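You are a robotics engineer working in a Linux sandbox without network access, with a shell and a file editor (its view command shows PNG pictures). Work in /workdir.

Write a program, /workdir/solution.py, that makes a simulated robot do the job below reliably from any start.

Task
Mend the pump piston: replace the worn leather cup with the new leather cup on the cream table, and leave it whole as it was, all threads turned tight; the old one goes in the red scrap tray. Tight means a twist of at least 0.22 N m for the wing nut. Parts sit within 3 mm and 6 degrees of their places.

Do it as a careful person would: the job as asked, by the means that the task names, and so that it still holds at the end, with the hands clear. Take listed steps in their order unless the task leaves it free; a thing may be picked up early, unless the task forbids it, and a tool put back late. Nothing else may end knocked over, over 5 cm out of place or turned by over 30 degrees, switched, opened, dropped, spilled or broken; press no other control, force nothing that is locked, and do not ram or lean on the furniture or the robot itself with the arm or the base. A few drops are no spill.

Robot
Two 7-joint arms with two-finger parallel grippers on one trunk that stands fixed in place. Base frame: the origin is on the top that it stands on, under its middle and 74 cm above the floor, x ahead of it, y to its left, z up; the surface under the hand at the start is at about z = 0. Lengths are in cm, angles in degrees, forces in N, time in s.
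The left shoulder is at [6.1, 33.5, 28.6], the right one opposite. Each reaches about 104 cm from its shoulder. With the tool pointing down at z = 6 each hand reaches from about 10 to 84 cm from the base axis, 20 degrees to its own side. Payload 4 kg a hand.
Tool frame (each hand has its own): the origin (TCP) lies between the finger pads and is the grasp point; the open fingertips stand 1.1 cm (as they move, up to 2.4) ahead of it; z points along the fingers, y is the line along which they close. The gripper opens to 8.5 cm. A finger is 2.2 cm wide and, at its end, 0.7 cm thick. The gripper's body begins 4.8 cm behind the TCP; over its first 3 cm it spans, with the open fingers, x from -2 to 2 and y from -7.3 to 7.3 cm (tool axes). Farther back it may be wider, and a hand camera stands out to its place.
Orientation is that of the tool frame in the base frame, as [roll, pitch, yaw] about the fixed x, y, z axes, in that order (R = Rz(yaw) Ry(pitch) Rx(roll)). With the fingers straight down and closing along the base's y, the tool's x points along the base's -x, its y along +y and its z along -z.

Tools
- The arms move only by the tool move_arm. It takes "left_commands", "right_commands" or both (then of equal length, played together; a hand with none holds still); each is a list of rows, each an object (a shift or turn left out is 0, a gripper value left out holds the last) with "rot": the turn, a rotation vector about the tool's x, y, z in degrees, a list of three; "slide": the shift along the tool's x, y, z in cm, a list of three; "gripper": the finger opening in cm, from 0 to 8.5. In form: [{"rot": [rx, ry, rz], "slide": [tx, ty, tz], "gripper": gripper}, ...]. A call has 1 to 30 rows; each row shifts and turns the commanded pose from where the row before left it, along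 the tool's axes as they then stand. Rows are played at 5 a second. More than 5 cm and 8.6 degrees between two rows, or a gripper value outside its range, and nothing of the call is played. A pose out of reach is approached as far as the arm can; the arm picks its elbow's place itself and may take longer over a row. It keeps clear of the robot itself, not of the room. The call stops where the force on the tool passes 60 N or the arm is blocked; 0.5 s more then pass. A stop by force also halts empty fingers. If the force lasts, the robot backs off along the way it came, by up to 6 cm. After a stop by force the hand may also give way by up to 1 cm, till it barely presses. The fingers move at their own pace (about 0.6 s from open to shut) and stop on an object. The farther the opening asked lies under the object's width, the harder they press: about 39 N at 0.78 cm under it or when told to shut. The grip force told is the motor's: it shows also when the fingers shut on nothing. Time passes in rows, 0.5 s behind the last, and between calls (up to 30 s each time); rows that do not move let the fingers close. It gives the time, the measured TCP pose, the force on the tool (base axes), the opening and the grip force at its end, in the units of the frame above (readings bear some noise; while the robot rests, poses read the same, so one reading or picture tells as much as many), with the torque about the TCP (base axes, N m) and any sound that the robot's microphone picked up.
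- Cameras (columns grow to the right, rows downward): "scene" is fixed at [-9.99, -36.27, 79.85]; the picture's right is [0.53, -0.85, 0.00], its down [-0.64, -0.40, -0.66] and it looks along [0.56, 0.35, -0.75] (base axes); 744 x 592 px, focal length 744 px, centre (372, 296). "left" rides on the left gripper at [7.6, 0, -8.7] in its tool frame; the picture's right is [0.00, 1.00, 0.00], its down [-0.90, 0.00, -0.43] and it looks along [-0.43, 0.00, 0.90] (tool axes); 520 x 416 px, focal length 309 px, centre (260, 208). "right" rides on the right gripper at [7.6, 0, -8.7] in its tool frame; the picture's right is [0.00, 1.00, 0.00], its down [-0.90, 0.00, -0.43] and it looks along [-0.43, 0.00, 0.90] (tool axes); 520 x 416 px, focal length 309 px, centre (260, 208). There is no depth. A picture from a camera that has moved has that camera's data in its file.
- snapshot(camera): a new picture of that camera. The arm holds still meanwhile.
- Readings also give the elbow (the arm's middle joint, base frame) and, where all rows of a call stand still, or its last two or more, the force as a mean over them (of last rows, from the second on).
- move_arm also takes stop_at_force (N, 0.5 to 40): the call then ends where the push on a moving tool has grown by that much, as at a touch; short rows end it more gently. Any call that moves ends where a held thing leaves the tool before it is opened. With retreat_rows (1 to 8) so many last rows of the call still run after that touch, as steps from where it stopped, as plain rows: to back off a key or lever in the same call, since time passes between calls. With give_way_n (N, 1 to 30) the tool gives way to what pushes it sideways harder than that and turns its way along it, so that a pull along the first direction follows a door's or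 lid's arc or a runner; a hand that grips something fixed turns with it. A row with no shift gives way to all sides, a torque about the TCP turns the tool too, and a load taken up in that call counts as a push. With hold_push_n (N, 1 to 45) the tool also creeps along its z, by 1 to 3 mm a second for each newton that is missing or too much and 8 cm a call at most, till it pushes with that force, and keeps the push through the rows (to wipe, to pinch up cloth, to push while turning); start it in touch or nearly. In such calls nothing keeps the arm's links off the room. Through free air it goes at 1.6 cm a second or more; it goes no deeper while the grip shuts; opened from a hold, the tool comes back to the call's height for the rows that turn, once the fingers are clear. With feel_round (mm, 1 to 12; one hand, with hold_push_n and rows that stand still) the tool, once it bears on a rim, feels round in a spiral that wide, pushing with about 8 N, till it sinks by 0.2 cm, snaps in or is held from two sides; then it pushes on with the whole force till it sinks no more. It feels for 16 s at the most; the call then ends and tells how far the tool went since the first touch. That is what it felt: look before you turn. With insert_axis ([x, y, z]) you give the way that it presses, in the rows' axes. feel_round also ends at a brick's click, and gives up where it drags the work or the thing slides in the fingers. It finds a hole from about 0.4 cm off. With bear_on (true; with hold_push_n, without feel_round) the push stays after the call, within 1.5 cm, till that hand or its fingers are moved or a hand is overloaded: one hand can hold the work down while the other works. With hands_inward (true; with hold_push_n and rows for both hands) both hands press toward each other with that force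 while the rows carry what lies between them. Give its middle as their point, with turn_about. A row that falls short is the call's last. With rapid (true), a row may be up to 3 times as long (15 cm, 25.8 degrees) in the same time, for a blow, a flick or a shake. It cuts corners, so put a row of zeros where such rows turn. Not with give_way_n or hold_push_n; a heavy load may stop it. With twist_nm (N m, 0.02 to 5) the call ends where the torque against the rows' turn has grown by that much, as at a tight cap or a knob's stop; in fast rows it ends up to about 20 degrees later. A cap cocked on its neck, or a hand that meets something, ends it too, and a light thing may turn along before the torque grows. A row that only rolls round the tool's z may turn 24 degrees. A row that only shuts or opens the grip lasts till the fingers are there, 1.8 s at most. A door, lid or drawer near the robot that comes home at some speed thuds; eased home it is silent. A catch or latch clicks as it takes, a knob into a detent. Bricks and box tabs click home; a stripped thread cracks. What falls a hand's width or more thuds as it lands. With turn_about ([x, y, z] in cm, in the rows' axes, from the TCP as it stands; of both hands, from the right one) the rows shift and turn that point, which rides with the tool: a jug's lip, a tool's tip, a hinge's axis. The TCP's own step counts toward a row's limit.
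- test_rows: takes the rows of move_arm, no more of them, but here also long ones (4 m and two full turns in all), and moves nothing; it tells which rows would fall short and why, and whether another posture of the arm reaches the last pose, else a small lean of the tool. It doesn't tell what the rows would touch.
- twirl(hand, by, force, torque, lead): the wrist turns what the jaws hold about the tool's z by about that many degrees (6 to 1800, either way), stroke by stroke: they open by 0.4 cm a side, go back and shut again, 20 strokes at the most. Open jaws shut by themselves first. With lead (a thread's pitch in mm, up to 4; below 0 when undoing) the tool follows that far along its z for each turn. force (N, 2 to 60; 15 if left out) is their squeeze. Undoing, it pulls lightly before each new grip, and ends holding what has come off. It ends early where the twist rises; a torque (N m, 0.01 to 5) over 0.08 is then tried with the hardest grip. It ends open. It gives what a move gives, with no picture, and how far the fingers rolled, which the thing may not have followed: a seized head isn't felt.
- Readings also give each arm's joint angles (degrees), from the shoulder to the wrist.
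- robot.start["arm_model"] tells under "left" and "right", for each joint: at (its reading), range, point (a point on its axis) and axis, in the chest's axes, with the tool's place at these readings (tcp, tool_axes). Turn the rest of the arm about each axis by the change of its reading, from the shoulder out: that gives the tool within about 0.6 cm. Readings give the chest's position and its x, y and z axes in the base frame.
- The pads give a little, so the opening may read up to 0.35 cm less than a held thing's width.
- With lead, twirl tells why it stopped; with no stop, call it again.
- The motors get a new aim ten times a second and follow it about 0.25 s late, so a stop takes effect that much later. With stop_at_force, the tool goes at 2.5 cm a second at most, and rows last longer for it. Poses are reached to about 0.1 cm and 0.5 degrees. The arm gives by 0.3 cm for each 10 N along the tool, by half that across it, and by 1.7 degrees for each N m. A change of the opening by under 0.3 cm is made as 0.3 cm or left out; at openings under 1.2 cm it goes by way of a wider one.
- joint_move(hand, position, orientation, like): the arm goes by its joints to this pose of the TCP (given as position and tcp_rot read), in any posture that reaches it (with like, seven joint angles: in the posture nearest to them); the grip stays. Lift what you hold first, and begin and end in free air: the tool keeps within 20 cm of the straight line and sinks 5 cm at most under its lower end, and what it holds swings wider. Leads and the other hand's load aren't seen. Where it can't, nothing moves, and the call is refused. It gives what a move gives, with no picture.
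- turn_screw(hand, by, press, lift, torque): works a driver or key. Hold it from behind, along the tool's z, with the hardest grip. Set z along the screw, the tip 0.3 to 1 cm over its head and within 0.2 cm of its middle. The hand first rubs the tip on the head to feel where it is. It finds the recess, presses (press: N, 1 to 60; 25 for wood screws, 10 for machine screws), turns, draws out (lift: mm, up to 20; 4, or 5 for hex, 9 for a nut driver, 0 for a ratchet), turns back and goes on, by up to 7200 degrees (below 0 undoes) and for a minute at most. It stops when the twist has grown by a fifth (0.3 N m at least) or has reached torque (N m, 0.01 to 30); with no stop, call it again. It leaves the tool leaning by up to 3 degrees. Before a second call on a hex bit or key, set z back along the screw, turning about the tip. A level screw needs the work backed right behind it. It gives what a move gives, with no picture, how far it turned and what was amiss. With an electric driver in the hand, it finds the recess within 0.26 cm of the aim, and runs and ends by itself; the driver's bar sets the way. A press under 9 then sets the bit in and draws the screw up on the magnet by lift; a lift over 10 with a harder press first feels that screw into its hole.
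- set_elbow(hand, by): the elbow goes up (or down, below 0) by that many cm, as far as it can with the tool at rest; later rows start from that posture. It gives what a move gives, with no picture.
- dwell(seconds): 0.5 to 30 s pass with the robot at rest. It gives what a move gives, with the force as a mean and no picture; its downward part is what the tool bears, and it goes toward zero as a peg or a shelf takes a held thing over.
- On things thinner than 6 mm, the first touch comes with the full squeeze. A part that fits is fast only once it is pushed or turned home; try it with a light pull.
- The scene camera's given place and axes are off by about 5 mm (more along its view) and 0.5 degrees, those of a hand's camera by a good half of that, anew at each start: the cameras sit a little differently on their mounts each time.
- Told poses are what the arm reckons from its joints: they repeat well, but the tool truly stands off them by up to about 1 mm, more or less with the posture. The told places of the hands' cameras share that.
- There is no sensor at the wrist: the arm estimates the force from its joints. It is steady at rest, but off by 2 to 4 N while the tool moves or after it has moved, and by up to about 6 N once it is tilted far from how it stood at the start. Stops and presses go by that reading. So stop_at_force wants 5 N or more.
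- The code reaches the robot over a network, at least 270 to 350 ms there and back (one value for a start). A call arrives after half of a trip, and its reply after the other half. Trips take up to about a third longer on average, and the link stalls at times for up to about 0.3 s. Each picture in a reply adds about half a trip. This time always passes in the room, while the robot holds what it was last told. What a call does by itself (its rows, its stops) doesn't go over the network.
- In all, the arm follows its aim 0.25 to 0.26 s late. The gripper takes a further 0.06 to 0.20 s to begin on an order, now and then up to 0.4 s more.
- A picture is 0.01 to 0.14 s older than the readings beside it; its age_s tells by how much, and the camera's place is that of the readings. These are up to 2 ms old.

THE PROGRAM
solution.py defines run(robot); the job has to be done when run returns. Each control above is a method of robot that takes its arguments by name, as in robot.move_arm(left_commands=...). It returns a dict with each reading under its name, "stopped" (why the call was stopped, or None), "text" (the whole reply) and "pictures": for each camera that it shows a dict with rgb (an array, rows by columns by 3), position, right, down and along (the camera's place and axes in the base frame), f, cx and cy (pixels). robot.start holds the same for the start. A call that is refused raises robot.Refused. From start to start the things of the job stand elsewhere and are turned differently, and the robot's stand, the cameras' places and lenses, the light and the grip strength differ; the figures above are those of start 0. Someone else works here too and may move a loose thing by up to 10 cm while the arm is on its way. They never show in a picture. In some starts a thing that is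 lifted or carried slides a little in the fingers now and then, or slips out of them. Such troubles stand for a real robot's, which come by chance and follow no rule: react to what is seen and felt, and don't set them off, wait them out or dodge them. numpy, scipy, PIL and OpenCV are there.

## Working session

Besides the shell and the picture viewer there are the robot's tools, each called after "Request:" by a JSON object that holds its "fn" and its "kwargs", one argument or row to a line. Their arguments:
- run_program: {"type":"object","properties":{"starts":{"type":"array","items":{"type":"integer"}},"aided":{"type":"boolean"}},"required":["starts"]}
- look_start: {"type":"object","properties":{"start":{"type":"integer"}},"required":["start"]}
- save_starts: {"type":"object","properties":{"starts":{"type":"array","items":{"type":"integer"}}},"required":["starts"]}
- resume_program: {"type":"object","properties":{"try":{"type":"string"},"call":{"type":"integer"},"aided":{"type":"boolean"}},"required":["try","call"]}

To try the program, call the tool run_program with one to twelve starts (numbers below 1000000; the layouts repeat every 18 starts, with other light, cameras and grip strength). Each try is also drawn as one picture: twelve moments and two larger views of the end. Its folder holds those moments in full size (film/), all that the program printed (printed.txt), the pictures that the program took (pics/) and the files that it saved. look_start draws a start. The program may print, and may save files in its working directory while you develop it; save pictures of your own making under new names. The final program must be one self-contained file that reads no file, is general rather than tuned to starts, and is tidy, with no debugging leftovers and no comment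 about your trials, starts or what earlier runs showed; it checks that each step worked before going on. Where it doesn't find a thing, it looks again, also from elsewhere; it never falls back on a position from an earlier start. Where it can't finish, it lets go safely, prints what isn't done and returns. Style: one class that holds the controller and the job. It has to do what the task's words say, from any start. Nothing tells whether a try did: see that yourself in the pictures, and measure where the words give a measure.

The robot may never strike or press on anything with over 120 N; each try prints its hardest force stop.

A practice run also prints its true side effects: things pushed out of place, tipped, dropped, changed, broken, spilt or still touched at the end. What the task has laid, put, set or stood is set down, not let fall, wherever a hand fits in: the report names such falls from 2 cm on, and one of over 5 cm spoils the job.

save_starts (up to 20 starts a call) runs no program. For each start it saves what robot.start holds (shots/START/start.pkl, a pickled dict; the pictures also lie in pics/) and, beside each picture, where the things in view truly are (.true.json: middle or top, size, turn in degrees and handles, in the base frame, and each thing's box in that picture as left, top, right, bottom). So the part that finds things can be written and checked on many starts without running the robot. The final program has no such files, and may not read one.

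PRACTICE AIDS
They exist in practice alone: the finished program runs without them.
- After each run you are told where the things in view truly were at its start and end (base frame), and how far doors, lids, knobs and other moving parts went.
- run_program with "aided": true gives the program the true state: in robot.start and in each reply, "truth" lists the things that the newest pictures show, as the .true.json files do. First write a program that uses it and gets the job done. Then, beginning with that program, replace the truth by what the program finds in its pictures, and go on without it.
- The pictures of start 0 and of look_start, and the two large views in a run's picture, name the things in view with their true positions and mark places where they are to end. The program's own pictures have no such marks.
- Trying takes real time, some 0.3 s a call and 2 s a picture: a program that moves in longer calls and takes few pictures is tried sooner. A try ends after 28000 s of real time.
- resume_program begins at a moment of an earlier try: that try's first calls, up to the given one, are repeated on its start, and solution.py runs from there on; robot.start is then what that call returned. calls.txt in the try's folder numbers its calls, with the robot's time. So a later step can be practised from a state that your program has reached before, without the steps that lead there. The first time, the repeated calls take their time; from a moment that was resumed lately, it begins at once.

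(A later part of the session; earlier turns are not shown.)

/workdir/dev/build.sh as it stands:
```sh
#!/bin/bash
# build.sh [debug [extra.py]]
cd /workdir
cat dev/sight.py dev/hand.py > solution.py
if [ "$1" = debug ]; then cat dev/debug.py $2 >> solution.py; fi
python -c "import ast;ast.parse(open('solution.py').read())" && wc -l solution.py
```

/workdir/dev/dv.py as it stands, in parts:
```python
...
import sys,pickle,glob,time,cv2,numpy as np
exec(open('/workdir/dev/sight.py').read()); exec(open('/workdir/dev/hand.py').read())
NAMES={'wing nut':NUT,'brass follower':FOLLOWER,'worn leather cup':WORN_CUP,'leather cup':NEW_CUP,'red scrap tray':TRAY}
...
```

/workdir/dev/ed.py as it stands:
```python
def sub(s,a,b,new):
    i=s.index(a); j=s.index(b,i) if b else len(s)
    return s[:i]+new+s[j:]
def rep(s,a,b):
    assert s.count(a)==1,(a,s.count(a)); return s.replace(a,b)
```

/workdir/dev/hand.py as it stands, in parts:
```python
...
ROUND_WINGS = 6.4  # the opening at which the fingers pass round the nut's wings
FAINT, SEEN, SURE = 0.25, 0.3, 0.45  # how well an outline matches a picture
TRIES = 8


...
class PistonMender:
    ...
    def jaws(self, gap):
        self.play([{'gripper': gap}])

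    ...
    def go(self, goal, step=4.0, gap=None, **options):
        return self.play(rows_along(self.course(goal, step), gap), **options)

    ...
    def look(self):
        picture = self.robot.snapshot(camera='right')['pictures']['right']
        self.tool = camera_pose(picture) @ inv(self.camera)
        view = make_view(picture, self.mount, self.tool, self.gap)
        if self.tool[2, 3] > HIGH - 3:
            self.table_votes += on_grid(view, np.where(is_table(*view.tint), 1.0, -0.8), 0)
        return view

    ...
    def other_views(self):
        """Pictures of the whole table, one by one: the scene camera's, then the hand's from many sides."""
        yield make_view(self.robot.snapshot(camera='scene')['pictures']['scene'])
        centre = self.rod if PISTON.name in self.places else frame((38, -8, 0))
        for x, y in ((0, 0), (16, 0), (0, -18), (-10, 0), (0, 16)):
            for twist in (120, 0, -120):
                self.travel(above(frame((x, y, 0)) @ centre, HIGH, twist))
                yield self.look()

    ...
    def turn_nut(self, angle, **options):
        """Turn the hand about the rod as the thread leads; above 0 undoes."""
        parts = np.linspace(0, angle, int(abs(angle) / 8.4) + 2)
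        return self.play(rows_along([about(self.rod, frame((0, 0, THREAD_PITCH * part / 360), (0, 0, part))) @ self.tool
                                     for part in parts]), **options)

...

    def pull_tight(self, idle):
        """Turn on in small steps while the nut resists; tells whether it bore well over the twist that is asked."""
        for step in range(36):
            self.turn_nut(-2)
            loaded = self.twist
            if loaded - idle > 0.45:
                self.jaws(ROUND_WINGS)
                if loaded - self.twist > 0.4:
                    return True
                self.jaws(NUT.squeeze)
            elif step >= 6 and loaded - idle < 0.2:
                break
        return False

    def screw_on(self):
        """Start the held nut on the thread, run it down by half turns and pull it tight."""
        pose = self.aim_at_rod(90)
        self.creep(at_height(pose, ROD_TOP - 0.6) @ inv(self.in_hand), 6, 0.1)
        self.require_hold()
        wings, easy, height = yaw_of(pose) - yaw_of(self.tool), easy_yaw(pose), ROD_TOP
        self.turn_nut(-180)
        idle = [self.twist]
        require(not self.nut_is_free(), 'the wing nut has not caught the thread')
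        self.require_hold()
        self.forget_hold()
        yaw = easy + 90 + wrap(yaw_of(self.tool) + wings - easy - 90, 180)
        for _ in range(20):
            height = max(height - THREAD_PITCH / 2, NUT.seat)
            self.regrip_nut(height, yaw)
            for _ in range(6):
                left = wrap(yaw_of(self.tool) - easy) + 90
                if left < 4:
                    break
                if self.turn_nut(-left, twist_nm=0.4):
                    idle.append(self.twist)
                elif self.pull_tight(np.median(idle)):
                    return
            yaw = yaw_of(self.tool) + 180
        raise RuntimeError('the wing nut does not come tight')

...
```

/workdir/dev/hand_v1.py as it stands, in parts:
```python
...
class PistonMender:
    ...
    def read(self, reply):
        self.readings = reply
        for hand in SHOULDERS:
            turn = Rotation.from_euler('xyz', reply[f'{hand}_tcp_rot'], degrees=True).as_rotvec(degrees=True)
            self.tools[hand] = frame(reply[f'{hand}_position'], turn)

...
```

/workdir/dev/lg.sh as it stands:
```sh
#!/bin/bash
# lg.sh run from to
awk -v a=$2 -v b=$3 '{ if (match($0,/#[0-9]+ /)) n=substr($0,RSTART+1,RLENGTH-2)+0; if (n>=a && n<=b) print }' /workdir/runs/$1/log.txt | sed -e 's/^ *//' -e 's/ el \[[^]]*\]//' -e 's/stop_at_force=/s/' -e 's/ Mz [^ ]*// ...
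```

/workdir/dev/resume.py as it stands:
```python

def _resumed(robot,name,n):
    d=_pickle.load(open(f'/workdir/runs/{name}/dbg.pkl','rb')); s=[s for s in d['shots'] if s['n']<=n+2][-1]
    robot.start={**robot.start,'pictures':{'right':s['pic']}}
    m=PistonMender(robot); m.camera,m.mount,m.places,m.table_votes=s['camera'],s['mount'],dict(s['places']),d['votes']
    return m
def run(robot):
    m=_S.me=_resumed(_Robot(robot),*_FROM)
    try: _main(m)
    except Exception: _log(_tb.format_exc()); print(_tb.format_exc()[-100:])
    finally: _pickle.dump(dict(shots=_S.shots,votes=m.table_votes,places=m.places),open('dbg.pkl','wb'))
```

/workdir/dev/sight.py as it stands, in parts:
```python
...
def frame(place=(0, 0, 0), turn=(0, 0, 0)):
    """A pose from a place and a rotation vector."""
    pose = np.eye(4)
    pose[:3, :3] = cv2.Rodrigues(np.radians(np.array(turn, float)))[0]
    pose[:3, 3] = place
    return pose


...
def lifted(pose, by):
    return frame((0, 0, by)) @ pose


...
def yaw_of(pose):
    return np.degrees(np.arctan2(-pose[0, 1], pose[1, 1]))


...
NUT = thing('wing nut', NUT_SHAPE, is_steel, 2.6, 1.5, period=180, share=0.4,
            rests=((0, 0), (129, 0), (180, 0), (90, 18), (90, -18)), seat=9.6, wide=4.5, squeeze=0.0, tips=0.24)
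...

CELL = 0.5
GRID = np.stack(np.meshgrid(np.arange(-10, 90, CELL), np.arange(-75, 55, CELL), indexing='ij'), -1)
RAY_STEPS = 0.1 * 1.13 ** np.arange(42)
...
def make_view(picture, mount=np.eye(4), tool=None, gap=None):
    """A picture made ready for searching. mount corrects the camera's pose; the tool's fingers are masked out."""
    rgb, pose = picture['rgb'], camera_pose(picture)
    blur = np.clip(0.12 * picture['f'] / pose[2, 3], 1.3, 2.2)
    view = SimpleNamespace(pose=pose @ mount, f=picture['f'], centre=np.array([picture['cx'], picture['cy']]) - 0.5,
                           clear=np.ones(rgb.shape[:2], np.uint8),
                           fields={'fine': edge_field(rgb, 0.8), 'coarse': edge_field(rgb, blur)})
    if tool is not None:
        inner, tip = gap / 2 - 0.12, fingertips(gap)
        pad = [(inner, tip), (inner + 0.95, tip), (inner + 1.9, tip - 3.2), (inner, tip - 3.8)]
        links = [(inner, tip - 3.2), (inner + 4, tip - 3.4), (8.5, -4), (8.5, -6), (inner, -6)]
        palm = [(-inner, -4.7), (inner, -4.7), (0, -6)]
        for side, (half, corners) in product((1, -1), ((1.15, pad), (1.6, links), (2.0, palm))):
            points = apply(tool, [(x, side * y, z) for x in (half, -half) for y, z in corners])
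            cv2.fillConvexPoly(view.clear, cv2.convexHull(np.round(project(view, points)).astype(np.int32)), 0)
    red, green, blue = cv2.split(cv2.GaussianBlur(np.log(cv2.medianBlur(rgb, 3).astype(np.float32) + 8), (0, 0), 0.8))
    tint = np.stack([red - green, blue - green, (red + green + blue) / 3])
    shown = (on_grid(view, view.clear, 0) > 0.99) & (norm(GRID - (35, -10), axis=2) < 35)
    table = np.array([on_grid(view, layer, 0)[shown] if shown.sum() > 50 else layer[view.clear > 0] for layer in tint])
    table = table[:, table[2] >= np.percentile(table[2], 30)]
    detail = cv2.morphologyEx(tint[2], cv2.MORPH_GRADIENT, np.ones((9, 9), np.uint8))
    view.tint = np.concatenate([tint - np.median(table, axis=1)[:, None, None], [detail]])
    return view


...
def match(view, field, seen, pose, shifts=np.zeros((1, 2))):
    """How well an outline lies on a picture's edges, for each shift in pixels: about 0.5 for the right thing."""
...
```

```bash
cd /workdir && dev/lg.sh 024_start99 292 320 190 | grep -v identify | head -50; sed -n '300,312p' runs/024_start99/calls.txt; grep -n "Mz" runs/024_start99/log.txt | sed -n '/#30[0-9] /p' | sed 's/.*\(#[0-9]*\).*Mz \([^ ]*\).*/\1 \2/' | tr '\n' ' '
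```

```text
#292 r23 690.0 [40.05,-6.73,12.61] y-51 l1 F [1.4,-2.7,0.6] g 6.39 0.1 j7 47.0 s12 
#293 r2 691.2 [40.06,-6.51,12.61] y-51 l0 F [-0.3,-3.4,-0.3] g 6.39 0.1 j7 47.3 s12 
#294 r1 693.0 [40.01,-6.56,12.6] y-51 l0 F [-1.6,-5.2,1.2] g 2.07 40.6 j7 47.3 
#295 r23 698.5 [39.92,-6.46,12.5] y128 l0 F [-1.4,-4.5,1.9] g 2.07 40.7 j7 -100.1 twist_nm=0.4 
#296 r1 700.7 [39.93,-6.45,12.52] y128 l1 F [1.2,-2.6,1.1] g 6.39 0.1 j7 -100.2 
#297 r23 706.2 [40.17,-6.66,12.53] y-51 l0 F [-0.8,-1.8,-0.1] g 6.39 0.2 j7 47.8 s12 
#298 r2 707.7 [40.05,-6.61,12.43] y-51 l0 F [0.6,-1.1,1.6] g 6.39 0.1 j7 47.7 s12 
#299 r1 709.4 [40.08,-6.6,12.43] y-51 l0 F [1.6,-0.5,2.2] g 2.07 41.2 j7 47.7 
#300 r23 714.9 [39.89,-6.39,12.32] y128 l0 F [1.4,-0.1,1.7] g 2.07 40.4 j7 -100.5 twist_nm=0.4 
#301 r1 716.4 [39.89,-6.52,12.48] y128 l0 F [1.5,-2.7,2.9] g 6.39 0.1 j7 -100.4 
#302 r23 722.0 [40.07,-6.58,12.22] y-52 l0 F [-0.8,-4.3,1.2] g 6.39 0.1 j7 47.0 s12 
#303 r2 723.3 [39.97,-6.5,12.39] y-52 l0 F [0.2,-3.8,2.2] g 6.39 0.2 j7 47.3 s12 
#304 r1 724.8 [39.98,-6.5,12.38] y-52 l0 F [0.4,-4.3,3.1] g 2.07 40.9 j7 47.4 
#305 r23 731.5 [40.11,-6.68,12.3] y129 l0 F [1.5,-3.6,1.4] g 1.92 40.5 j7 -99.9 twist_nm=0.4 
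#306 r1 733.7 [40.1,-6.66,12.4] y129 l0 F [1.6,-2.5,-0.4] g 6.39 0.1 j7 -100.1 
#307 r23 739.2 [40.0,-6.57,12.18] y-51 l0 F [1.5,-2.3,0.9] g 6.39 0.1 j7 47.7 s12 
#308 r1 740.9 [40.02,-6.57,12.17] y-51 l0 F [1.8,-1.8,1.3] g 1.96 40.8 j7 47.6 
#309 r23 742.7 [39.99,-6.56,12.16] y-69 l0 F [0.8,-0.9,0.9] g 1.96 40.9 j7 32.1 twist_nm=0.4 ['stopped in row 3 (right hand): the torque grew by the amount asked
> pull_tight 0.13
#310 r2 744.0 [39.99,-6.55,12.16] y-70 l0 F [1.4,-2.2,0.9] g 1.96 40.6 j7 31.4 
#311 r1 745.6 [40.0,-6.57,12.15] y-71 l0 F [0.8,-3.8,0.4] g 6.39 0.0 j7 30.6 
= pull_tight -> True
> on_rod wing nut
#312 r3 747.0 [39.95,-6.59,17.49] y-71 l0 F [2.4,-1.0,1.4] g 6.39 0.0 j7 35.0 
#313 r10 750.0 [40.03,-6.55,17.49] y-142 l0 F [2.7,-2.8,2.2] g 4.52 0.1 j7 -23.4 
T wing nut [40.0,-6.5,10.6] y -44.0 t 0
= fit (<40.01,-6.58,9.59 y136 t0.0>,0.54) in tool 
= on_rod -> <40.01,-6.58,9.59 y136 t0.0>
> is_scrapped
> locate scrap tray
#315 r5 752.7 [39.98,-6.47,31.08] y-142 l0 F [1.1,-3.1,2.7] g 4.52 0.0 j7 -16.6 
#316 r6 754.8 [59.19,-5.39,30.95] y-152 l15 F [1.0,-2.9,2.1] g 4.52 0.1 j7 -16.9 
= locate -> <66.80,-1.18,0.00 y180 t0.0>
> locate worn cup
#318 r2 757.6 [59.02,-5.31,30.96] y-152 l15 F [1.4,-1.8,2.3] g 4.52 0.0 j7 -17.1 
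= locate -> <67.03,-1.27,0.40 y-0 t0.0>
= is_scrapped -> True
#320 r2 760.5 [59.01,-5.3,31.07] y-152 l15 F [0.6,-2.2,1.8] g 4.52 0.0 j7 -17.0 
300 714.9 s move_arm
301 716.4 s move_arm
302 722.0 s move_arm
303 723.3 s move_arm
304 724.8 s move_arm
305 731.5 s move_arm
306 733.7 s move_arm
307 739.2 s move_arm
308 740.9 s move_arm
309 742.7 s move_arm
310 744.0 s move_arm
311 745.6 s move_arm
312 747.0 s move_arm
#300 0.13 #301 0.15 #302 0.15 #303 0.2 #304 0.23 #305 0.35 #306 0.16 #307 0.02 #308 -0.04 #309 0.13 
```

```bash
cd /workdir && cat dev/resume.py > /tmp/x2.py && cat >> /tmp/x2.py <<'EOF'
_FROM=('024_start99',311)
def _main(m):
    m.jaws(0); out=[]
    y0=yaw_of(m.tool)
    for i in range(60):
        m.turn_nut(-1); t=[t for t in m.readings.get('truth',[]) if t['name']=='wing nut']
        out.append(f"{y0-yaw_of(m.tool):.1f}:{m.twist:.2f}"+('CRACK' if 'heard' in m.readings['text'] else ''))
        if m.twist>2.6 or 'crack' in m.readings['text']: break
    print(*out); m.jaws(6.4); print(m.twist); m.go(lifted(m.tool,6)); m.look()
EOF
dev/build.sh debug /tmp/x2.py
```

```text
1243 solution.py
```

Request:
{"fn": "resume_program", "kwargs": {
  "try": "024_start99",
  "call": 311,
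  "aided": true
}}

```text
start 99: the program ran to its end; ended at 831 s after 64 calls; force stops 0; side effects: none; picture: runs/025_start99/film.png
truly, at the start (base frame, cm): leather cup middle [40.0, -6.5, 5.0], turned 0.0 degrees; piston spacer middle [40.0, -6.5, 5.7], turned 0.0 degrees; leather cup middle [32.7, 2.0, 0.8], turned 82.0 degrees; brass follower middle [40.0, -6.5, 8.4], turned 0.0 degrees; wing nut middle [40.0, -6.5, 10.6], turned 0.0 degrees; worn leather cup middle [40.0, -6.5, 7.6], turned 0.0 degrees; pump scrap top [67.0, -1.5, 0.4], turned 0.0 degrees; leaflet middle [46.2, 26.4, 13.3], turned 9.0 degrees
truly, at the end (base frame, cm): leather cup middle [40.0, -6.5, 5.0], turned -2.0 degrees; piston spacer middle [40.0, -6.5, 5.7], turned -2.0 degrees; leather cup middle [40.0, -6.5, 7.6], turned 28.0 degrees; brass follower middle [40.0, -6.5, 8.4], turned 23.0 degrees; wing nut middle [40.0, -6.5, 10.6], turned -83.0 degrees; worn leather cup middle [67.0, -1.3, 1.2], turned 28.0 degrees; pump scrap top [67.0, -1.5, 0.4], turned 0.0 degrees; red scrap tray middle [67.0, -1.5, 1.2], turned 0.0 degrees; leaflet middle [46.2, 26.4, 13.3], turned 9.0 degrees
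0.2:0.41 1.3:0.58 2.3:0.46 3.2:0.55 4.2:0.52 5.3:0.53 6.2:0.44 7.0:0.85 7.9:0.44 8.9:0.69 9.9:0.98 10.8:0.52 11.7:0.53 12.7:0.66 13.5:1.12 14.7:0.74 15.4:0.95 16.5:1.13 17.4:0.70 18.4:0.83 19.2:1.41 20.3:1.47 21.1:0.98 21.9:1.34 23.2:1.57 23.9:1.59 24.9:1.23 25.8:1.65 26.7:1.38 27.5:1.45 28.6:1.89 29.3:1.54 30.5:1.32 31.2:1.87 32.0:1.53 33.0:1.61 34.0:1.56 35.0:1.96 36.0:2.04 36.9:1.71 38.0:2.02 38.8:1.73 40.0:2.06 40.9:2.20 41.9:2.24 42.8:1.92 43.8:1.82 44.8:2.15 45.7:2.09 46.6:2.20 47.5:1.80 48.5:1.89 49.4:1.84 50.4:2.31 51.4:2.30 52.5:2.32 53.5:2.07 54.4:2.37 55.3:2.34 56.4:2.16
0.04
```

```bash
cd /workdir && cat > dev/moved.py <<'EOF'
import sys,glob,re,numpy as np
for r in sorted(sum([glob.glob(f'/workdir/runs/{a}_start*') for a in sys.argv[1:]],[])):
    last={}; touched=set(); n=0
    for l in open(r+'/log.txt'):
        t=l.strip(); m=re.match(r'#(\d+)',t)
        if m: n=int(m[1])
        if t.startswith('> grip'): touched.add({'new':'leather cup','wing':'wing nut','follower':'brass follower','worn':'worn leather cup'}[t.split()[2]]); held=list(touched)[-1]
        if t.startswith('> set_down'): pending=True
        m=re.match(r'T ([a-z ]*) (\[.*\]) y (\S+) t (\S+)',t)
        if m:
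            p=np.array(eval(m[2])); k=m[1]
            if k in last and p[2]<1.5 and last[k][2]<1.5 and np.linalg.norm(p-last[k])>1 : print(r.split('/')[-1],n,k,last[k],p)
            last[k]=p
EOF
python dev/moved.py 016 021 024
```

```text
016_start11 121 leather cup [ 40.1 -12.5   0.8] [ 41.6 -13.6   0.8]
016_start11 281 wing nut [35.9 -4.9  0.9] [32.9 -4.6  0.9]
016_start11 338 wing nut [32.2  4.8  0.9] [32.8  3.2  0.9]
016_start11 396 wing nut [26.1  6.7  0.9] [26.7  5.5  0.9]
016_start11 455 wing nut [32.1  4.8  0.9] [32.6  3.7  0.9]
016_start11 533 wing nut [32.1  4.8  0.9] [32.8  3.3  1. ]
016_start13 208 wing nut [14.1  9.2  1.1] [7.  3.5 1.1]
016_start7 199 brass follower [25.9  1.2  1.2] [31.9  2.8  1.2]
021_start14 241 brass follower [29.8  9.3  1.2] [24.4  9.1  1.2]
024_start60 176 leather cup [38.8  4.5  0.8] [45.3  2.2  0.8]
024_start79 222 brass follower [26.8 -0.1  1.2] [25.5 -9.1  1.2]
```

```bash
cd /workdir && cat > /tmp/e.py <<'EOF'
exec(open('/workdir/dev/ed.py').read())
s=open('/workdir/dev/sight.py').read()
s=rep(s,"CELL = 0.5\n","AHEAD = (36, -10)  # the middle of the space in front of the right arm\nCELL = 0.5\n")
s=rep(s,"norm(GRID - (35, -10), axis=2)","norm(GRID - AHEAD, axis=2)")
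open('/workdir/dev/sight.py','w').write(s)
s=open('/workdir/dev/hand.py').read()
s=rep(s,"frame((38, -8, 0))","frame((*AHEAD, 0))")
s=rep(s,"TRIES = 8\n","TIGHT = 2.5 * 0.22  # N m: the twist that is asked, with a margin for the arm's rough estimate of it\nTRIES = 8\n")
s=sub(s,"    def pull_tight","    def screw_on",'''    def pull_tight(self, idle):
        """Turn on in small steps while the nut resists; tells whether it is tight.

        The twist that the nut bore is by how much the reading drops as the fingers let go.
        """
        for step in range(36):
            self.turn_nut(-2)
            loaded = self.twist
            if loaded - idle > TIGHT + 0.05:
                self.jaws(ROUND_WINGS)
                if loaded - self.twist > TIGHT:
                    return True
                self.jaws(NUT.squeeze)
            elif step >= 6 and loaded - idle < 0.2:
                break
        return False

''')
open('/workdir/dev/hand.py','w').write(s)
EOF
python /tmp/e.py; dev/build.sh; awk 'length>120{print FILENAME": "FNR": "length}' solution.py; python -m pyflakes solution.py 2>&1 | head; python - <<'EOF'
import re,ast
s=open('/workdir/solution.py').read()
t=ast.parse(s)
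names=set()
for n in ast.walk(t):
    if isinstance(n,(ast.FunctionDef,)): names.add(n.name)
    if isinstance(n,ast.Name) and isinstance(n.ctx,ast.Store): names.add(n.id)
    if isinstance(n,ast.alias): names.add(n.asname or n.name)
    if isinstance(n,ast.arg): names.add(n.arg)
print([n for n in names if len(re.findall(r'\b'+re.escape(n)+r'\b',s))<2])
EOF
dev/build.sh debug
```

```text
1161 solution.py
python3.13: No module named pyflakes
['__init__']
1228 solution.py
```

Request:
{"fn": "run_program", "kwargs": {
  "starts": [1001,1002,1003,1004,1005,1006,1007,1008,1009,1010,1011,1012],
  "aided": true
}}

```text
start 1001: the program ran to its end; ended at 835 s after 354 calls; force stops 0; side effects: none; picture: runs/026_start1001/film.png
truly, at the start (base frame, cm): leather cup middle [30.8, -18.7, 5.0], turned -45.0 degrees; piston spacer middle [30.8, -18.7, 5.7], turned -45.0 degrees; leather cup middle [40.1, -12.5, 0.8], turned 165.0 degrees; brass follower middle [30.8, -18.7, 8.4], turned -45.0 degrees; wing nut middle [30.8, -18.7, 10.6], turned -45.0 degrees; worn leather cup middle [30.8, -18.7, 7.6], turned -45.0 degrees; pump scrap top [53.4, -34.3, 0.4], turned -45.0 degrees; leaflet middle [51.9, 11.0, 13.3], turned -55.0 degrees; red scrap tray middle [53.4, -34.3, 1.2], turned -45.0 degrees
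truly, at the end (base frame, cm): leather cup middle [30.8, -18.8, 5.0], turned -45.0 degrees; piston spacer middle [30.8, -18.8, 5.7], turned -45.0 degrees; leather cup middle [30.8, -18.7, 7.6], turned -165.0 degrees; brass follower middle [30.8, -18.8, 8.4], turned -14.0 degrees; wing nut middle [30.8, -18.7, 10.6], turned -51.0 degrees; worn leather cup middle [53.1, -34.0, 1.2], turned -60.0 degrees; pump scrap top [53.4, -34.3, 0.4], turned -45.0 degrees; red scrap tray middle [53.4, -34.3, 1.2], turned -45.0 degrees
Setback: the follower is not between the fingers.
Setback: the follower is not between the fingers.
The piston is mended and the worn cup lies in the tray.

start 1002: the program ran to its end; ended at 760 s after 316 calls; force stops 0; side effects: none; picture: runs/026_start1002/film.png
truly, at the start (base frame, cm): leather cup middle [27.2, -22.3, 5.0], turned -45.0 degrees; piston spacer middle [27.2, -22.3, 5.7], turned -45.0 degrees; leather cup middle [12.8, 4.9, 0.8], turned -99.0 degrees; brass follower middle [27.2, -22.3, 8.4], turned -45.0 degrees; wing nut middle [27.2, -22.3, 10.6], turned -45.0 degrees; worn leather cup middle [27.2, -22.3, 7.6], turned -45.0 degrees; pump scrap top [49.9, -37.8, 0.4], turned -45.0 degrees; leaflet middle [51.6, -9.5, 13.3], turned -36.0 degrees; red scrap tray middle [49.9, -37.8, 1.2], turned -45.0 degrees
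truly, at the end (base frame, cm): leather cup middle [27.2, -22.2, 5.0], turned -45.0 degrees; piston spacer middle [27.2, -22.2, 5.7], turned -45.0 degrees; leather cup middle [27.3, -22.3, 7.6], turned -135.0 degrees; brass follower middle [27.2, -22.2, 8.4], turned -47.0 degrees; wing nut middle [27.2, -22.3, 10.6], turned -66.0 degrees; worn leather cup middle [49.8, -37.3, 1.2], turned -61.0 degrees; pump scrap top [49.9, -37.8, 0.4], turned -45.0 degrees; red scrap tray middle [49.9, -37.8, 1.2], turned -45.0 degrees; leaflet middle [51.6, -9.5, 13.3], turned -36.0 degrees
The piston is mended and the worn cup lies in the tray.

start 1003: the program ran to its end; ended at 751 s after 328 calls; force stops 0; side effects: none; picture: runs/026_start1003/film.png
truly, at the start (base frame, cm): leather cup middle [28.5, 5.0, 5.0], turned -90.0 degrees; piston spacer middle [28.5, 5.0, 5.7], turned -90.0 degrees; leather cup middle [32.2, 18.9, 0.8], turned -154.0 degrees; brass follower middle [28.5, 5.0, 8.4], turned -90.0 degrees; wing nut middle [28.5, 5.0, 10.6], turned -90.0 degrees; worn leather cup middle [28.5, 5.0, 7.6], turned -90.0 degrees; pump scrap top [33.5, -22.0, 0.4], turned -90.0 degrees; leaflet middle [56.2, 14.2, 13.3], turned -75.0 degrees; red scrap tray middle [33.5, -22.0, 1.2], turned -90.0 degrees
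truly, at the end (base frame, cm): leather cup middle [28.5, 5.0, 5.0], turned -90.0 degrees; piston spacer middle [28.5, 5.0, 5.7], turned -90.0 degrees; leather cup middle [28.5, 5.0, 7.6], turned -156.0 degrees; brass follower middle [28.5, 4.9, 8.4], turned -90.0 degrees; wing nut middle [28.5, 5.0, 10.6], turned -25.0 degrees; worn leather cup middle [33.6, -22.3, 1.2], turned -120.0 degrees; pump scrap top [33.5, -22.0, 0.4], turned -90.0 degrees; red scrap tray middle [33.5, -22.0, 1.2], turned -90.0 degrees
The piston is mended and the worn cup lies in the tray.

start 1004: the program ran to its end; ended at 772 s after 347 calls; force stops 0; side effects: none; picture: runs/026_start1004/film.png
truly, at the start (base frame, cm): leather cup middle [45.0, -1.5, 5.0], turned 0.0 degrees; piston spacer middle [45.0, -1.5, 5.7], turned 0.0 degrees; leather cup middle [34.0, -2.1, 0.8], turned 7.0 degrees; brass follower middle [45.0, -1.5, 8.4], turned 0.0 degrees; wing nut middle [45.0, -1.5, 10.6], turned 0.0 degrees; worn leather cup middle [45.0, -1.5, 7.6], turned 0.0 degrees; pump scrap top [72.0, 3.5, 0.4], turned 0.0 degrees; leaflet middle [38.8, 33.6, 13.3], turned -13.0 degrees
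truly, at the end (base frame, cm): leather cup middle [45.0, -1.5, 5.0], turned -1.0 degrees; piston spacer middle [45.0, -1.5, 5.7], turned -1.0 degrees; leather cup middle [45.0, -1.5, 7.6], turned -127.0 degrees; brass follower middle [45.0, -1.5, 8.4], turned -6.0 degrees; wing nut middle [45.0, -1.5, 10.6], turned -41.0 degrees; worn leather cup middle [72.3, 3.4, 1.2], turned 10.0 degrees; pump scrap top [72.0, 3.5, 0.4], turned 0.0 degrees; red scrap tray middle [72.0, 3.5, 1.2], turned 0.0 degrees
Setback: the wing nut is not between the fingers.
The piston is mended and the worn cup lies in the tray.

start 1005: the program ran to its end; ended at 836 s after 379 calls; force stops 0; side effects: none; picture: runs/026_start1005/film.png
truly, at the start (base frame, cm): leather cup middle [45.0, -1.5, 5.0], turned 0.0 degrees; piston spacer middle [45.0, -1.5, 5.7], turned 0.0 degrees; leather cup middle [31.1, -5.0, 0.8], turned 59.0 degrees; brass follower middle [45.0, -1.5, 8.4], turned 0.0 degrees; wing nut middle [45.0, -1.5, 10.6], turned 0.0 degrees; worn leather cup middle [45.0, -1.5, 7.6], turned 0.0 degrees; pump scrap top [72.0, 3.5, 0.4], turned 0.0 degrees; leaflet middle [56.0, 28.8, 13.3], turned 1.0 degrees
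truly, at the end (base frame, cm): leather cup middle [45.0, -1.5, 5.0], turned -1.0 degrees; piston spacer middle [45.0, -1.5, 5.7], turned -1.0 degrees; leather cup middle [45.0, -1.5, 7.6], turned 24.0 degrees; brass follower middle [45.0, -1.5, 8.4], turned -6.0 degrees; wing nut middle [45.0, -1.5, 10.6], turned -42.0 degrees; worn leather cup middle [72.3, 3.3, 1.2], turned 14.0 degrees; pump scrap top [72.0, 3.5, 0.4], turned 0.0 degrees; red scrap tray middle [72.0, 3.5, 1.2], turned 0.0 degrees; leaflet middle [56.0, 28.8, 13.3], turned 1.0 degrees
Setback: the new cup is not between the fingers.
Setback: the new cup cannot be made out between the fingers.
The piston is mended and the worn cup lies in the tray.

start 1006: the program ran to its end; ended at 785 s after 349 calls; force stops 0; side effects: none; picture: runs/026_start1006/film.png
truly, at the start (base frame, cm): leather cup middle [40.0, -1.5, 5.0], turned 0.0 degrees; piston spacer middle [40.0, -1.5, 5.7], turned 0.0 degrees; leather cup middle [24.2, -4.5, 0.8], turned 126.0 degrees; brass follower middle [40.0, -1.5, 8.4], turned 0.0 degrees; wing nut middle [40.0, -1.5, 10.6], turned 0.0 degrees; worn leather cup middle [40.0, -1.5, 7.6], turned 0.0 degrees; pump scrap top [67.0, 3.5, 0.4], turned 0.0 degrees; leaflet middle [35.0, 32.3, 13.3], turned -9.0 degrees; red scrap tray middle [67.0, 3.5, 1.2], turned 0.0 degrees
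truly, at the end (base frame, cm): leather cup middle [40.0, -1.5, 5.0], turned 0.0 degrees; piston spacer middle [40.0, -1.5, 5.7], turned 0.0 degrees; leather cup middle [40.0, -1.5, 7.6], turned 111.0 degrees; brass follower middle [40.0, -1.6, 8.4], turned -31.0 degrees; wing nut middle [40.0, -1.5, 10.6], turned 108.0 degrees; worn leather cup middle [66.9, 3.2, 1.2], turned 14.0 degrees; pump scrap top [67.0, 3.5, 0.4], turned 0.0 degrees; red scrap tray middle [67.0, 3.5, 1.2], turned 0.0 degrees
Setback: the follower is not between the fingers.
Setback: the follower is not between the fingers.
The piston is mended and the worn cup lies in the tray.

start 1007: the program ran to its end; ended at 778 s after 332 calls; force stops 0; side effects: none; picture: runs/026_start1007/film.png
truly, at the start (base frame, cm): leather cup middle [30.8, -25.8, 5.0], turned -45.0 degrees; piston spacer middle [30.8, -25.8, 5.7], turned -45.0 degrees; leather cup middle [16.4, -14.8, 0.8], turned -32.0 degrees; brass follower middle [30.8, -25.8, 8.4], turned -45.0 degrees; wing nut middle [30.8, -25.8, 10.6], turned -45.0 degrees; worn leather cup middle [30.8, -25.8, 7.6], turned -45.0 degrees; pump scrap top [53.4, -41.4, 0.4], turned -45.0 degrees; leaflet middle [52.6, -0.2, 13.3], turned -57.0 degrees; red scrap tray middle [53.4, -41.4, 1.2], turned -45.0 degrees
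truly, at the end (base frame, cm): leather cup middle [30.8, -25.8, 5.0], turned -45.0 degrees; piston spacer middle [30.8, -25.8, 5.7], turned -45.0 degrees; leather cup middle [30.8, -25.8, 7.6], turned -59.0 degrees; brass follower middle [30.7, -25.8, 8.4], turned -42.0 degrees; wing nut middle [30.8, -25.8, 10.6], turned -64.0 degrees; worn leather cup middle [53.3, -41.0, 1.2], turned -52.0 degrees; pump scrap top [53.4, -41.4, 0.4], turned -45.0 degrees; red scrap tray middle [53.4, -41.4, 1.2], turned -45.0 degrees
The piston is mended and the worn cup lies in the tray.

start 1008: the program ran to its end; ended at 767 s after 316 calls; force stops 0; side effects: none; picture: runs/026_start1008/film.png
truly, at the start (base frame, cm): leather cup middle [35.0, -6.5, 5.0], turned 0.0 degrees; piston spacer middle [35.0, -6.5, 5.7], turned 0.0 degrees; leather cup middle [12.2, -1.9, 0.8], turned -97.0 degrees; brass follower middle [35.0, -6.5, 8.4], turned 0.0 degrees; wing nut middle [35.0, -6.5, 10.6], turned 0.0 degrees; worn leather cup middle [35.0, -6.5, 7.6], turned 0.0 degrees; pump scrap top [62.0, -1.5, 0.4], turned 0.0 degrees; leaflet middle [46.0, 28.8, 13.3], turned -10.0 degrees; red scrap tray middle [62.0, -1.5, 1.2], turned 0.0 degrees
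truly, at the end (base frame, cm): leather cup middle [35.0, -6.5, 5.0], turned -1.0 degrees; piston spacer middle [35.0, -6.5, 5.7], turned -1.0 degrees; leather cup middle [35.0, -6.5, 7.6], turned -86.0 degrees; brass follower middle [35.0, -6.6, 8.4], turned -2.0 degrees; wing nut middle [35.0, -6.5, 10.6], turned 121.0 degrees; worn leather cup middle [61.8, -1.3, 1.2], turned 14.0 degrees; pump scrap top [62.0, -1.5, 0.4], turned 0.0 degrees; red scrap tray middle [62.0, -1.5, 1.2], turned 0.0 degrees; leaflet middle [46.0, 28.8, 13.3], turned -10.0 degrees
The piston is mended and the worn cup lies in the tray.

start 1009: the program ran to its end; ended at 795 s after 353 calls; force stops 0; side effects: none; picture: runs/026_start1009/film.png
truly, at the start (base frame, cm): leather cup middle [45.0, -1.5, 5.0], turned 0.0 degrees; piston spacer middle [45.0, -1.5, 5.7], turned 0.0 degrees; leather cup middle [38.5, 9.1, 0.8], turned -85.0 degrees; brass follower middle [45.0, -1.5, 8.4], turned 0.0 degrees; wing nut middle [45.0, -1.5, 10.6], turned 0.0 degrees; worn leather cup middle [45.0, -1.5, 7.6], turned 0.0 degrees; pump scrap top [72.0, 3.5, 0.4], turned 0.0 degrees; leaflet middle [36.6, 32.4, 13.3], turned -12.0 degrees
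truly, at the end (base frame, cm): leather cup middle [45.0, -1.5, 5.0], turned 0.0 degrees; piston spacer middle [45.0, -1.5, 5.7], turned 0.0 degrees; leather cup middle [45.0, -1.5, 7.6], turned -123.0 degrees; brass follower middle [45.0, -1.6, 8.4], turned -5.0 degrees; wing nut middle [45.0, -1.5, 10.6], turned 145.0 degrees; worn leather cup middle [71.8, 3.4, 1.2], turned 15.0 degrees; pump scrap top [72.0, 3.5, 0.4], turned 0.0 degrees; red scrap tray middle [72.0, 3.5, 1.2], turned 0.0 degrees
Setback: the follower is not between the fingers.
The piston is mended and the worn cup lies in the tray.

start 1010: the program ran to its end; ended at 789 s after 328 calls; force stops 0; side effects: none; picture: runs/026_start1010/film.png
truly, at the start (base frame, cm): leather cup middle [40.0, -6.5, 5.0], turned 0.0 degrees; piston spacer middle [40.0, -6.5, 5.7], turned 0.0 degrees; leather cup middle [47.1, 1.5, 0.8], turned 131.0 degrees; brass follower middle [40.0, -6.5, 8.4], turned 0.0 degrees; wing nut middle [40.0, -6.5, 10.6], turned 0.0 degrees; worn leather cup middle [40.0, -6.5, 7.6], turned 0.0 degrees; pump scrap top [67.0, -1.5, 0.4], turned 0.0 degrees; leaflet middle [51.5, 21.4, 13.3], turned -10.0 degrees; red scrap tray middle [67.0, -1.5, 1.2], turned 0.0 degrees
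truly, at the end (base frame, cm): leather cup middle [40.0, -6.5, 5.0], turned -2.0 degrees; piston spacer middle [40.0, -6.5, 5.7], turned -2.0 degrees; leather cup middle [40.0, -6.5, 7.6], turned 123.0 degrees; brass follower middle [40.0, -6.5, 8.4], turned -7.0 degrees; wing nut middle [40.0, -6.5, 10.6], turned -51.0 degrees; worn leather cup middle [67.1, -1.8, 1.2], turned 27.0 degrees; pump scrap top [67.0, -1.5, 0.4], turned 0.0 degrees; red scrap tray middle [67.0, -1.5, 1.2], turned 0.0 degrees; leaflet middle [51.5, 21.4, 13.3], turned -10.0 degrees
The piston is mended and the worn cup lies in the tray.

start 1011: the program ran to its end; ended at 747 s after 332 calls; force stops 0; side effects: none; picture: runs/026_start1011/film.png
truly, at the start (base frame, cm): leather cup middle [45.0, -1.5, 5.0], turned 0.0 degrees; piston spacer middle [45.0, -1.5, 5.7], turned 0.0 degrees; leather cup middle [34.4, 6.4, 0.8], turned -170.0 degrees; brass follower middle [45.0, -1.5, 8.4], turned 0.0 degrees; wing nut middle [45.0, -1.5, 10.6], turned 0.0 degrees; worn leather cup middle [45.0, -1.5, 7.6], turned 0.0 degrees; pump scrap top [72.0, 3.5, 0.4], turned 0.0 degrees; leaflet middle [50.2, 28.5, 13.3], turned 3.0 degrees
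truly, at the end (base frame, cm): leather cup middle [45.0, -1.5, 5.0], turned -1.0 degrees; piston spacer middle [45.0, -1.5, 5.7], turned -1.0 degrees; leather cup middle [45.0, -1.5, 7.6], turned -126.0 degrees; brass follower middle [45.0, -1.5, 8.4], turned 8.0 degrees; wing nut middle [45.0, -1.5, 10.6], turned -42.0 degrees; worn leather cup middle [71.9, 3.5, 1.2], turned 13.0 degrees; pump scrap top [72.0, 3.5, 0.4], turned 0.0 degrees; red scrap tray middle [72.0, 3.5, 1.2], turned 0.0 degrees; leaflet middle [50.2, 28.5, 13.3], turned 3.0 degrees
The piston is mended and the worn cup lies in the tray.

start 1012: the program ran to its end; ended at 764 s after 333 calls; force stops 0; side effects: none; picture: runs/026_start1012/film.png
truly, at the start (base frame, cm): leather cup middle [45.0, -6.5, 5.0], turned 0.0 degrees; piston spacer middle [45.0, -6.5, 5.7], turned 0.0 degrees; leather cup middle [32.7, -14.6, 0.8], turned -31.0 degrees; brass follower middle [45.0, -6.5, 8.4], turned 0.0 degrees; wing nut middle [45.0, -6.5, 10.6], turned 0.0 degrees; worn leather cup middle [45.0, -6.5, 7.6], turned 0.0 degrees; pump scrap top [72.0, -1.5, 0.4], turned 0.0 degrees; leaflet middle [40.0, 21.9, 13.3], turned -18.0 degrees; red scrap tray middle [72.0, -1.5, 1.2], turned 0.0 degrees
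truly, at the end (base frame, cm): leather cup middle [45.0, -6.5, 5.0], turned 0.0 degrees; piston spacer middle [45.0, -6.5, 5.7], turned 0.0 degrees; leather cup middle [45.0, -6.5, 7.6], turned -27.0 degrees; brass follower middle [45.0, -6.5, 8.4], turned 4.0 degrees; wing nut middle [45.0, -6.5, 10.6], turned -62.0 degrees; worn leather cup middle [72.2, -1.6, 1.2], turned 29.0 degrees; pump scrap top [72.0, -1.5, 0.4], turned 0.0 degrees; red scrap tray middle [72.0, -1.5, 1.2], turned 0.0 degrees; leaflet middle [40.0, 21.9, 13.3], turned -18.0 degrees
The piston is mended and the worn cup lies in the tray.
```

```bash
cd /workdir && python dev/rep.py 026 | grep -v -e "^  grip" -e "joint 4 at its end" | cut -c1-230; python dev/moved.py 026
```

```text
== 026_start1001
  rod 30.68,-18.81,0.00 <0.18,-0.25,0.36 y-0 t0.1>/0.51 9.63/0.52 7.36/0.65 7.23/0.65 6.76/0.54 6.81/0.58 7.35/0.63 9.69/0.52
  pulls 0.0 0.0 0.0 0.0 0.01 0.0 0.0 0.0 0.0 0.0 0.19 0.0  tight |idle0.09 0.58 0.72 0.09  feel 5
    #131 ['stopped in row 12 (right hand): the held thing left the tool; the commanded pose is now the measured one']
    #131 !! the follower is not between the fingers
    #225 ['stopped in row 4 (right hand): the held thing left the tool; the commanded pose is now the measured one']
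    #226 !! the follower is not between the fingers
== 026_start1002
  rod 27.25,-22.16,0.00 <0.29,0.16,-0.02 y-0 t0.2>/0.52 9.62/0.48 7.37/0.67 6.70/0.63 6.82/0.65 7.33/0.64 9.63/0.48
  pulls 0.0 0.0 0.0 0.0 0.0 0.0 0.0 0.0 0.01 0.01 0.16 0.0  tight |idle0.06 0.22 0.46 0.59 0.38 0.54 0.84 0.15  feel 3
== 026_start1003
  rod 28.46,4.95,0.00 <-0.05,0.24,-0.22 y-0 t0.2>/0.51 9.61/0.51 7.19/0.67 6.66/0.63 6.61/0.65 7.34/0.68 9.57/0.48
  pulls 0.0 0.0 0.01 0.0 0.0 0.0 0.0 0.0 0.0 0.0 0.21 0.0  tight |idle0.14 0.68 0.62 0.98 0.16  feel 2
== 026_start1004
  rod 45.12,-1.59,0.00 <-0.07,0.13,-0.23 y0 t0.2>/0.51 9.65/0.49 7.31/0.66 6.75/0.61 6.89/0.66 7.28/0.58 9.62/0.47
  pulls 0.0 0.0 0.0 0.0 0.0 0.0 0.0 0.01 0.0 0.0 0.17 0.0  tight |idle0.03 0.37 0.47 0.61 0.83 0.09  feel 4
    #256 ['stopped in row 3 (right hand): the held thing left the tool; the commanded pose is now the measured one']
    #257 !! the wing nut is not between the fingers
== 026_start1005
  rod 44.97,-1.64,0.00 <0.06,-0.00,0.03 y-0 t0.2>/0.52 9.62/0.52 7.24/0.68 6.77/0.60 6.92/0.64 7.15/0.63 9.65/0.56
  pulls 0.0 0.0 0.0 0.0 0.01 0.0 0.0 0.0 0.0 0.0 0.16 0.0  tight |idle0.06 0.45 0.4 0.36 0.52 0.45 0.71 0.01  feel 4
    #203 !! the new cup is not between the fingers
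    #221 !! the new cup cannot be made out between the fingers
== 026_start1006
  rod 40.13,-1.43,0.00 <0.09,-0.38,-0.18 y-0 t0.2>/0.49 9.63/0.52 7.27/0.68 7.22/0.68 6.75/0.60 6.71/0.64 7.31/0.67 9.64/0.50
  pulls 0.0 0.0 0.0 0.0 0.0 0.0 0.0 0.0 0.0 0.0 0.01 0.15 0.01  tight |idle0.03 0.31 0.24 0.52 0.61 1.27 0.0  feel 2
    #139 ['stopped in row 12 (right hand): the held thing left the tool; the commanded pose is now the measured one']
    #139 !! the follower is not between the fingers
    #225 ['heard: thud', 'stopped in row 4 (right hand): the held thing left the tool; the commanded pose is now the measured one']
    #226 !! the follower is not between the fingers
== 026_start1007
  rod 30.68,-25.81,0.00 <0.05,0.37,0.17 y0 t0.2>/0.51 9.62/0.52 7.30/0.66 6.69/0.57 6.68/0.65 7.35/0.69 9.59/0.53
  pulls 0.0 0.0 0.0 0.0 0.0 0.0 0.0 0.01 0.0 0.0 0.17 0.0  tight |idle0.12 0.24 0.41 0.76 0.06  feel 3
== 026_start1008
  rod 35.03,-6.54,0.00 <-0.04,0.03,-0.28 y0 t0.2>/0.51 9.60/0.50 7.24/0.68 6.79/0.57 6.66/0.62 7.27/0.68 9.58/0.51
  pulls 0.0 0.0 0.0 0.0 0.0 0.01 0.0 0.0 0.0 0.0 0.0 0.16 0.0  tight |idle0.06 0.53 0.75 0.0  feel 2
== 026_start1009
  rod 44.92,-1.62,0.00 <-0.13,0.05,0.16 y0 t0.1>/0.50 9.61/0.53 7.17/0.67 7.22/0.61 6.72/0.56 6.75/0.63 7.28/0.67 9.64/0.58
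  pulls 0.0 0.0 0.0 0.0 0.0 0.0 0.0 0.0 0.0 0.0 0.0 0.15 0.01  tight |idle-0.03 0.34 0.33 0.33 0.29 0.39 0.46 0.45 0.58 0.05 0.27 0.46 0.5 0.7 0.0  feel 1
    #140 ['stopped in row 12 (right hand): the held thing left the tool; the commanded pose is now the measured one']
    #140 !! the follower is not between the fingers
== 026_start1010
  rod 40.11,-6.50,0.00 <0.22,-0.01,-0.80 y-0 t0.1>/0.49 9.58/0.49 7.24/0.69 6.73/0.59 6.70/0.67 7.25/0.66 9.60/0.51
  pulls 0.0 0.0 0.0 0.0 0.0 0.0 0.01 0.0 0.0 0.0 0.11 0.0  tight |idle0.06 0.34 0.44 0.44 0.57 0.49 0.46 0.38 0.45 0.37 0.4 0.31 0.27 0.19 |idle0.06 0.38 0.49 0.24 0.35 1.0 0.04  feel 3
== 026_start1011
  rod 45.06,-1.57,0.00 <0.00,0.34,0.28 y-0 t0.2>/0.50 9.69/0.49 7.28/0.69 6.77/0.61 6.89/0.58 7.17/0.65 9.66/0.53
  pulls 0.0 0.0 0.0 0.0 0.0 0.0 0.0 0.01 0.0 0.0 0.17 0.0  tight |idle-0.02 0.39 0.31 0.39 0.29 0.61 0.05  feel 2
== 026_start1012
  rod 45.08,-6.55,0.00 <0.28,-0.05,-0.29 y-0 t0.4>/0.50 9.60/0.52 7.19/0.66 6.71/0.55 6.68/0.64 7.11/0.67 9.61/0.51
  pulls 0.0 0.0 0.0 0.0 0.0 0.0 0.0 0.0 0.0 0.0 0.17 0.0  tight |idle0.05 0.51 0.7 0.18 0.28 0.58 0.51 0.39 0.59 1.27 0.05  feel 3
026_start1001 263 wing nut [30.2 -2.9  1.1] [35.6 -1.2  1.1]
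026_start1003 166 leather cup [32.2 18.9  0.8] [40.6 14.4  0.8]
026_start1007 191 leather cup [ 16.4 -14.8   0.8] [ 38.  -12.9   0.8]
026_start1011 245 wing nut [ 46.1 -16.9   1.1] [39.3 -9.9  1.1]
```

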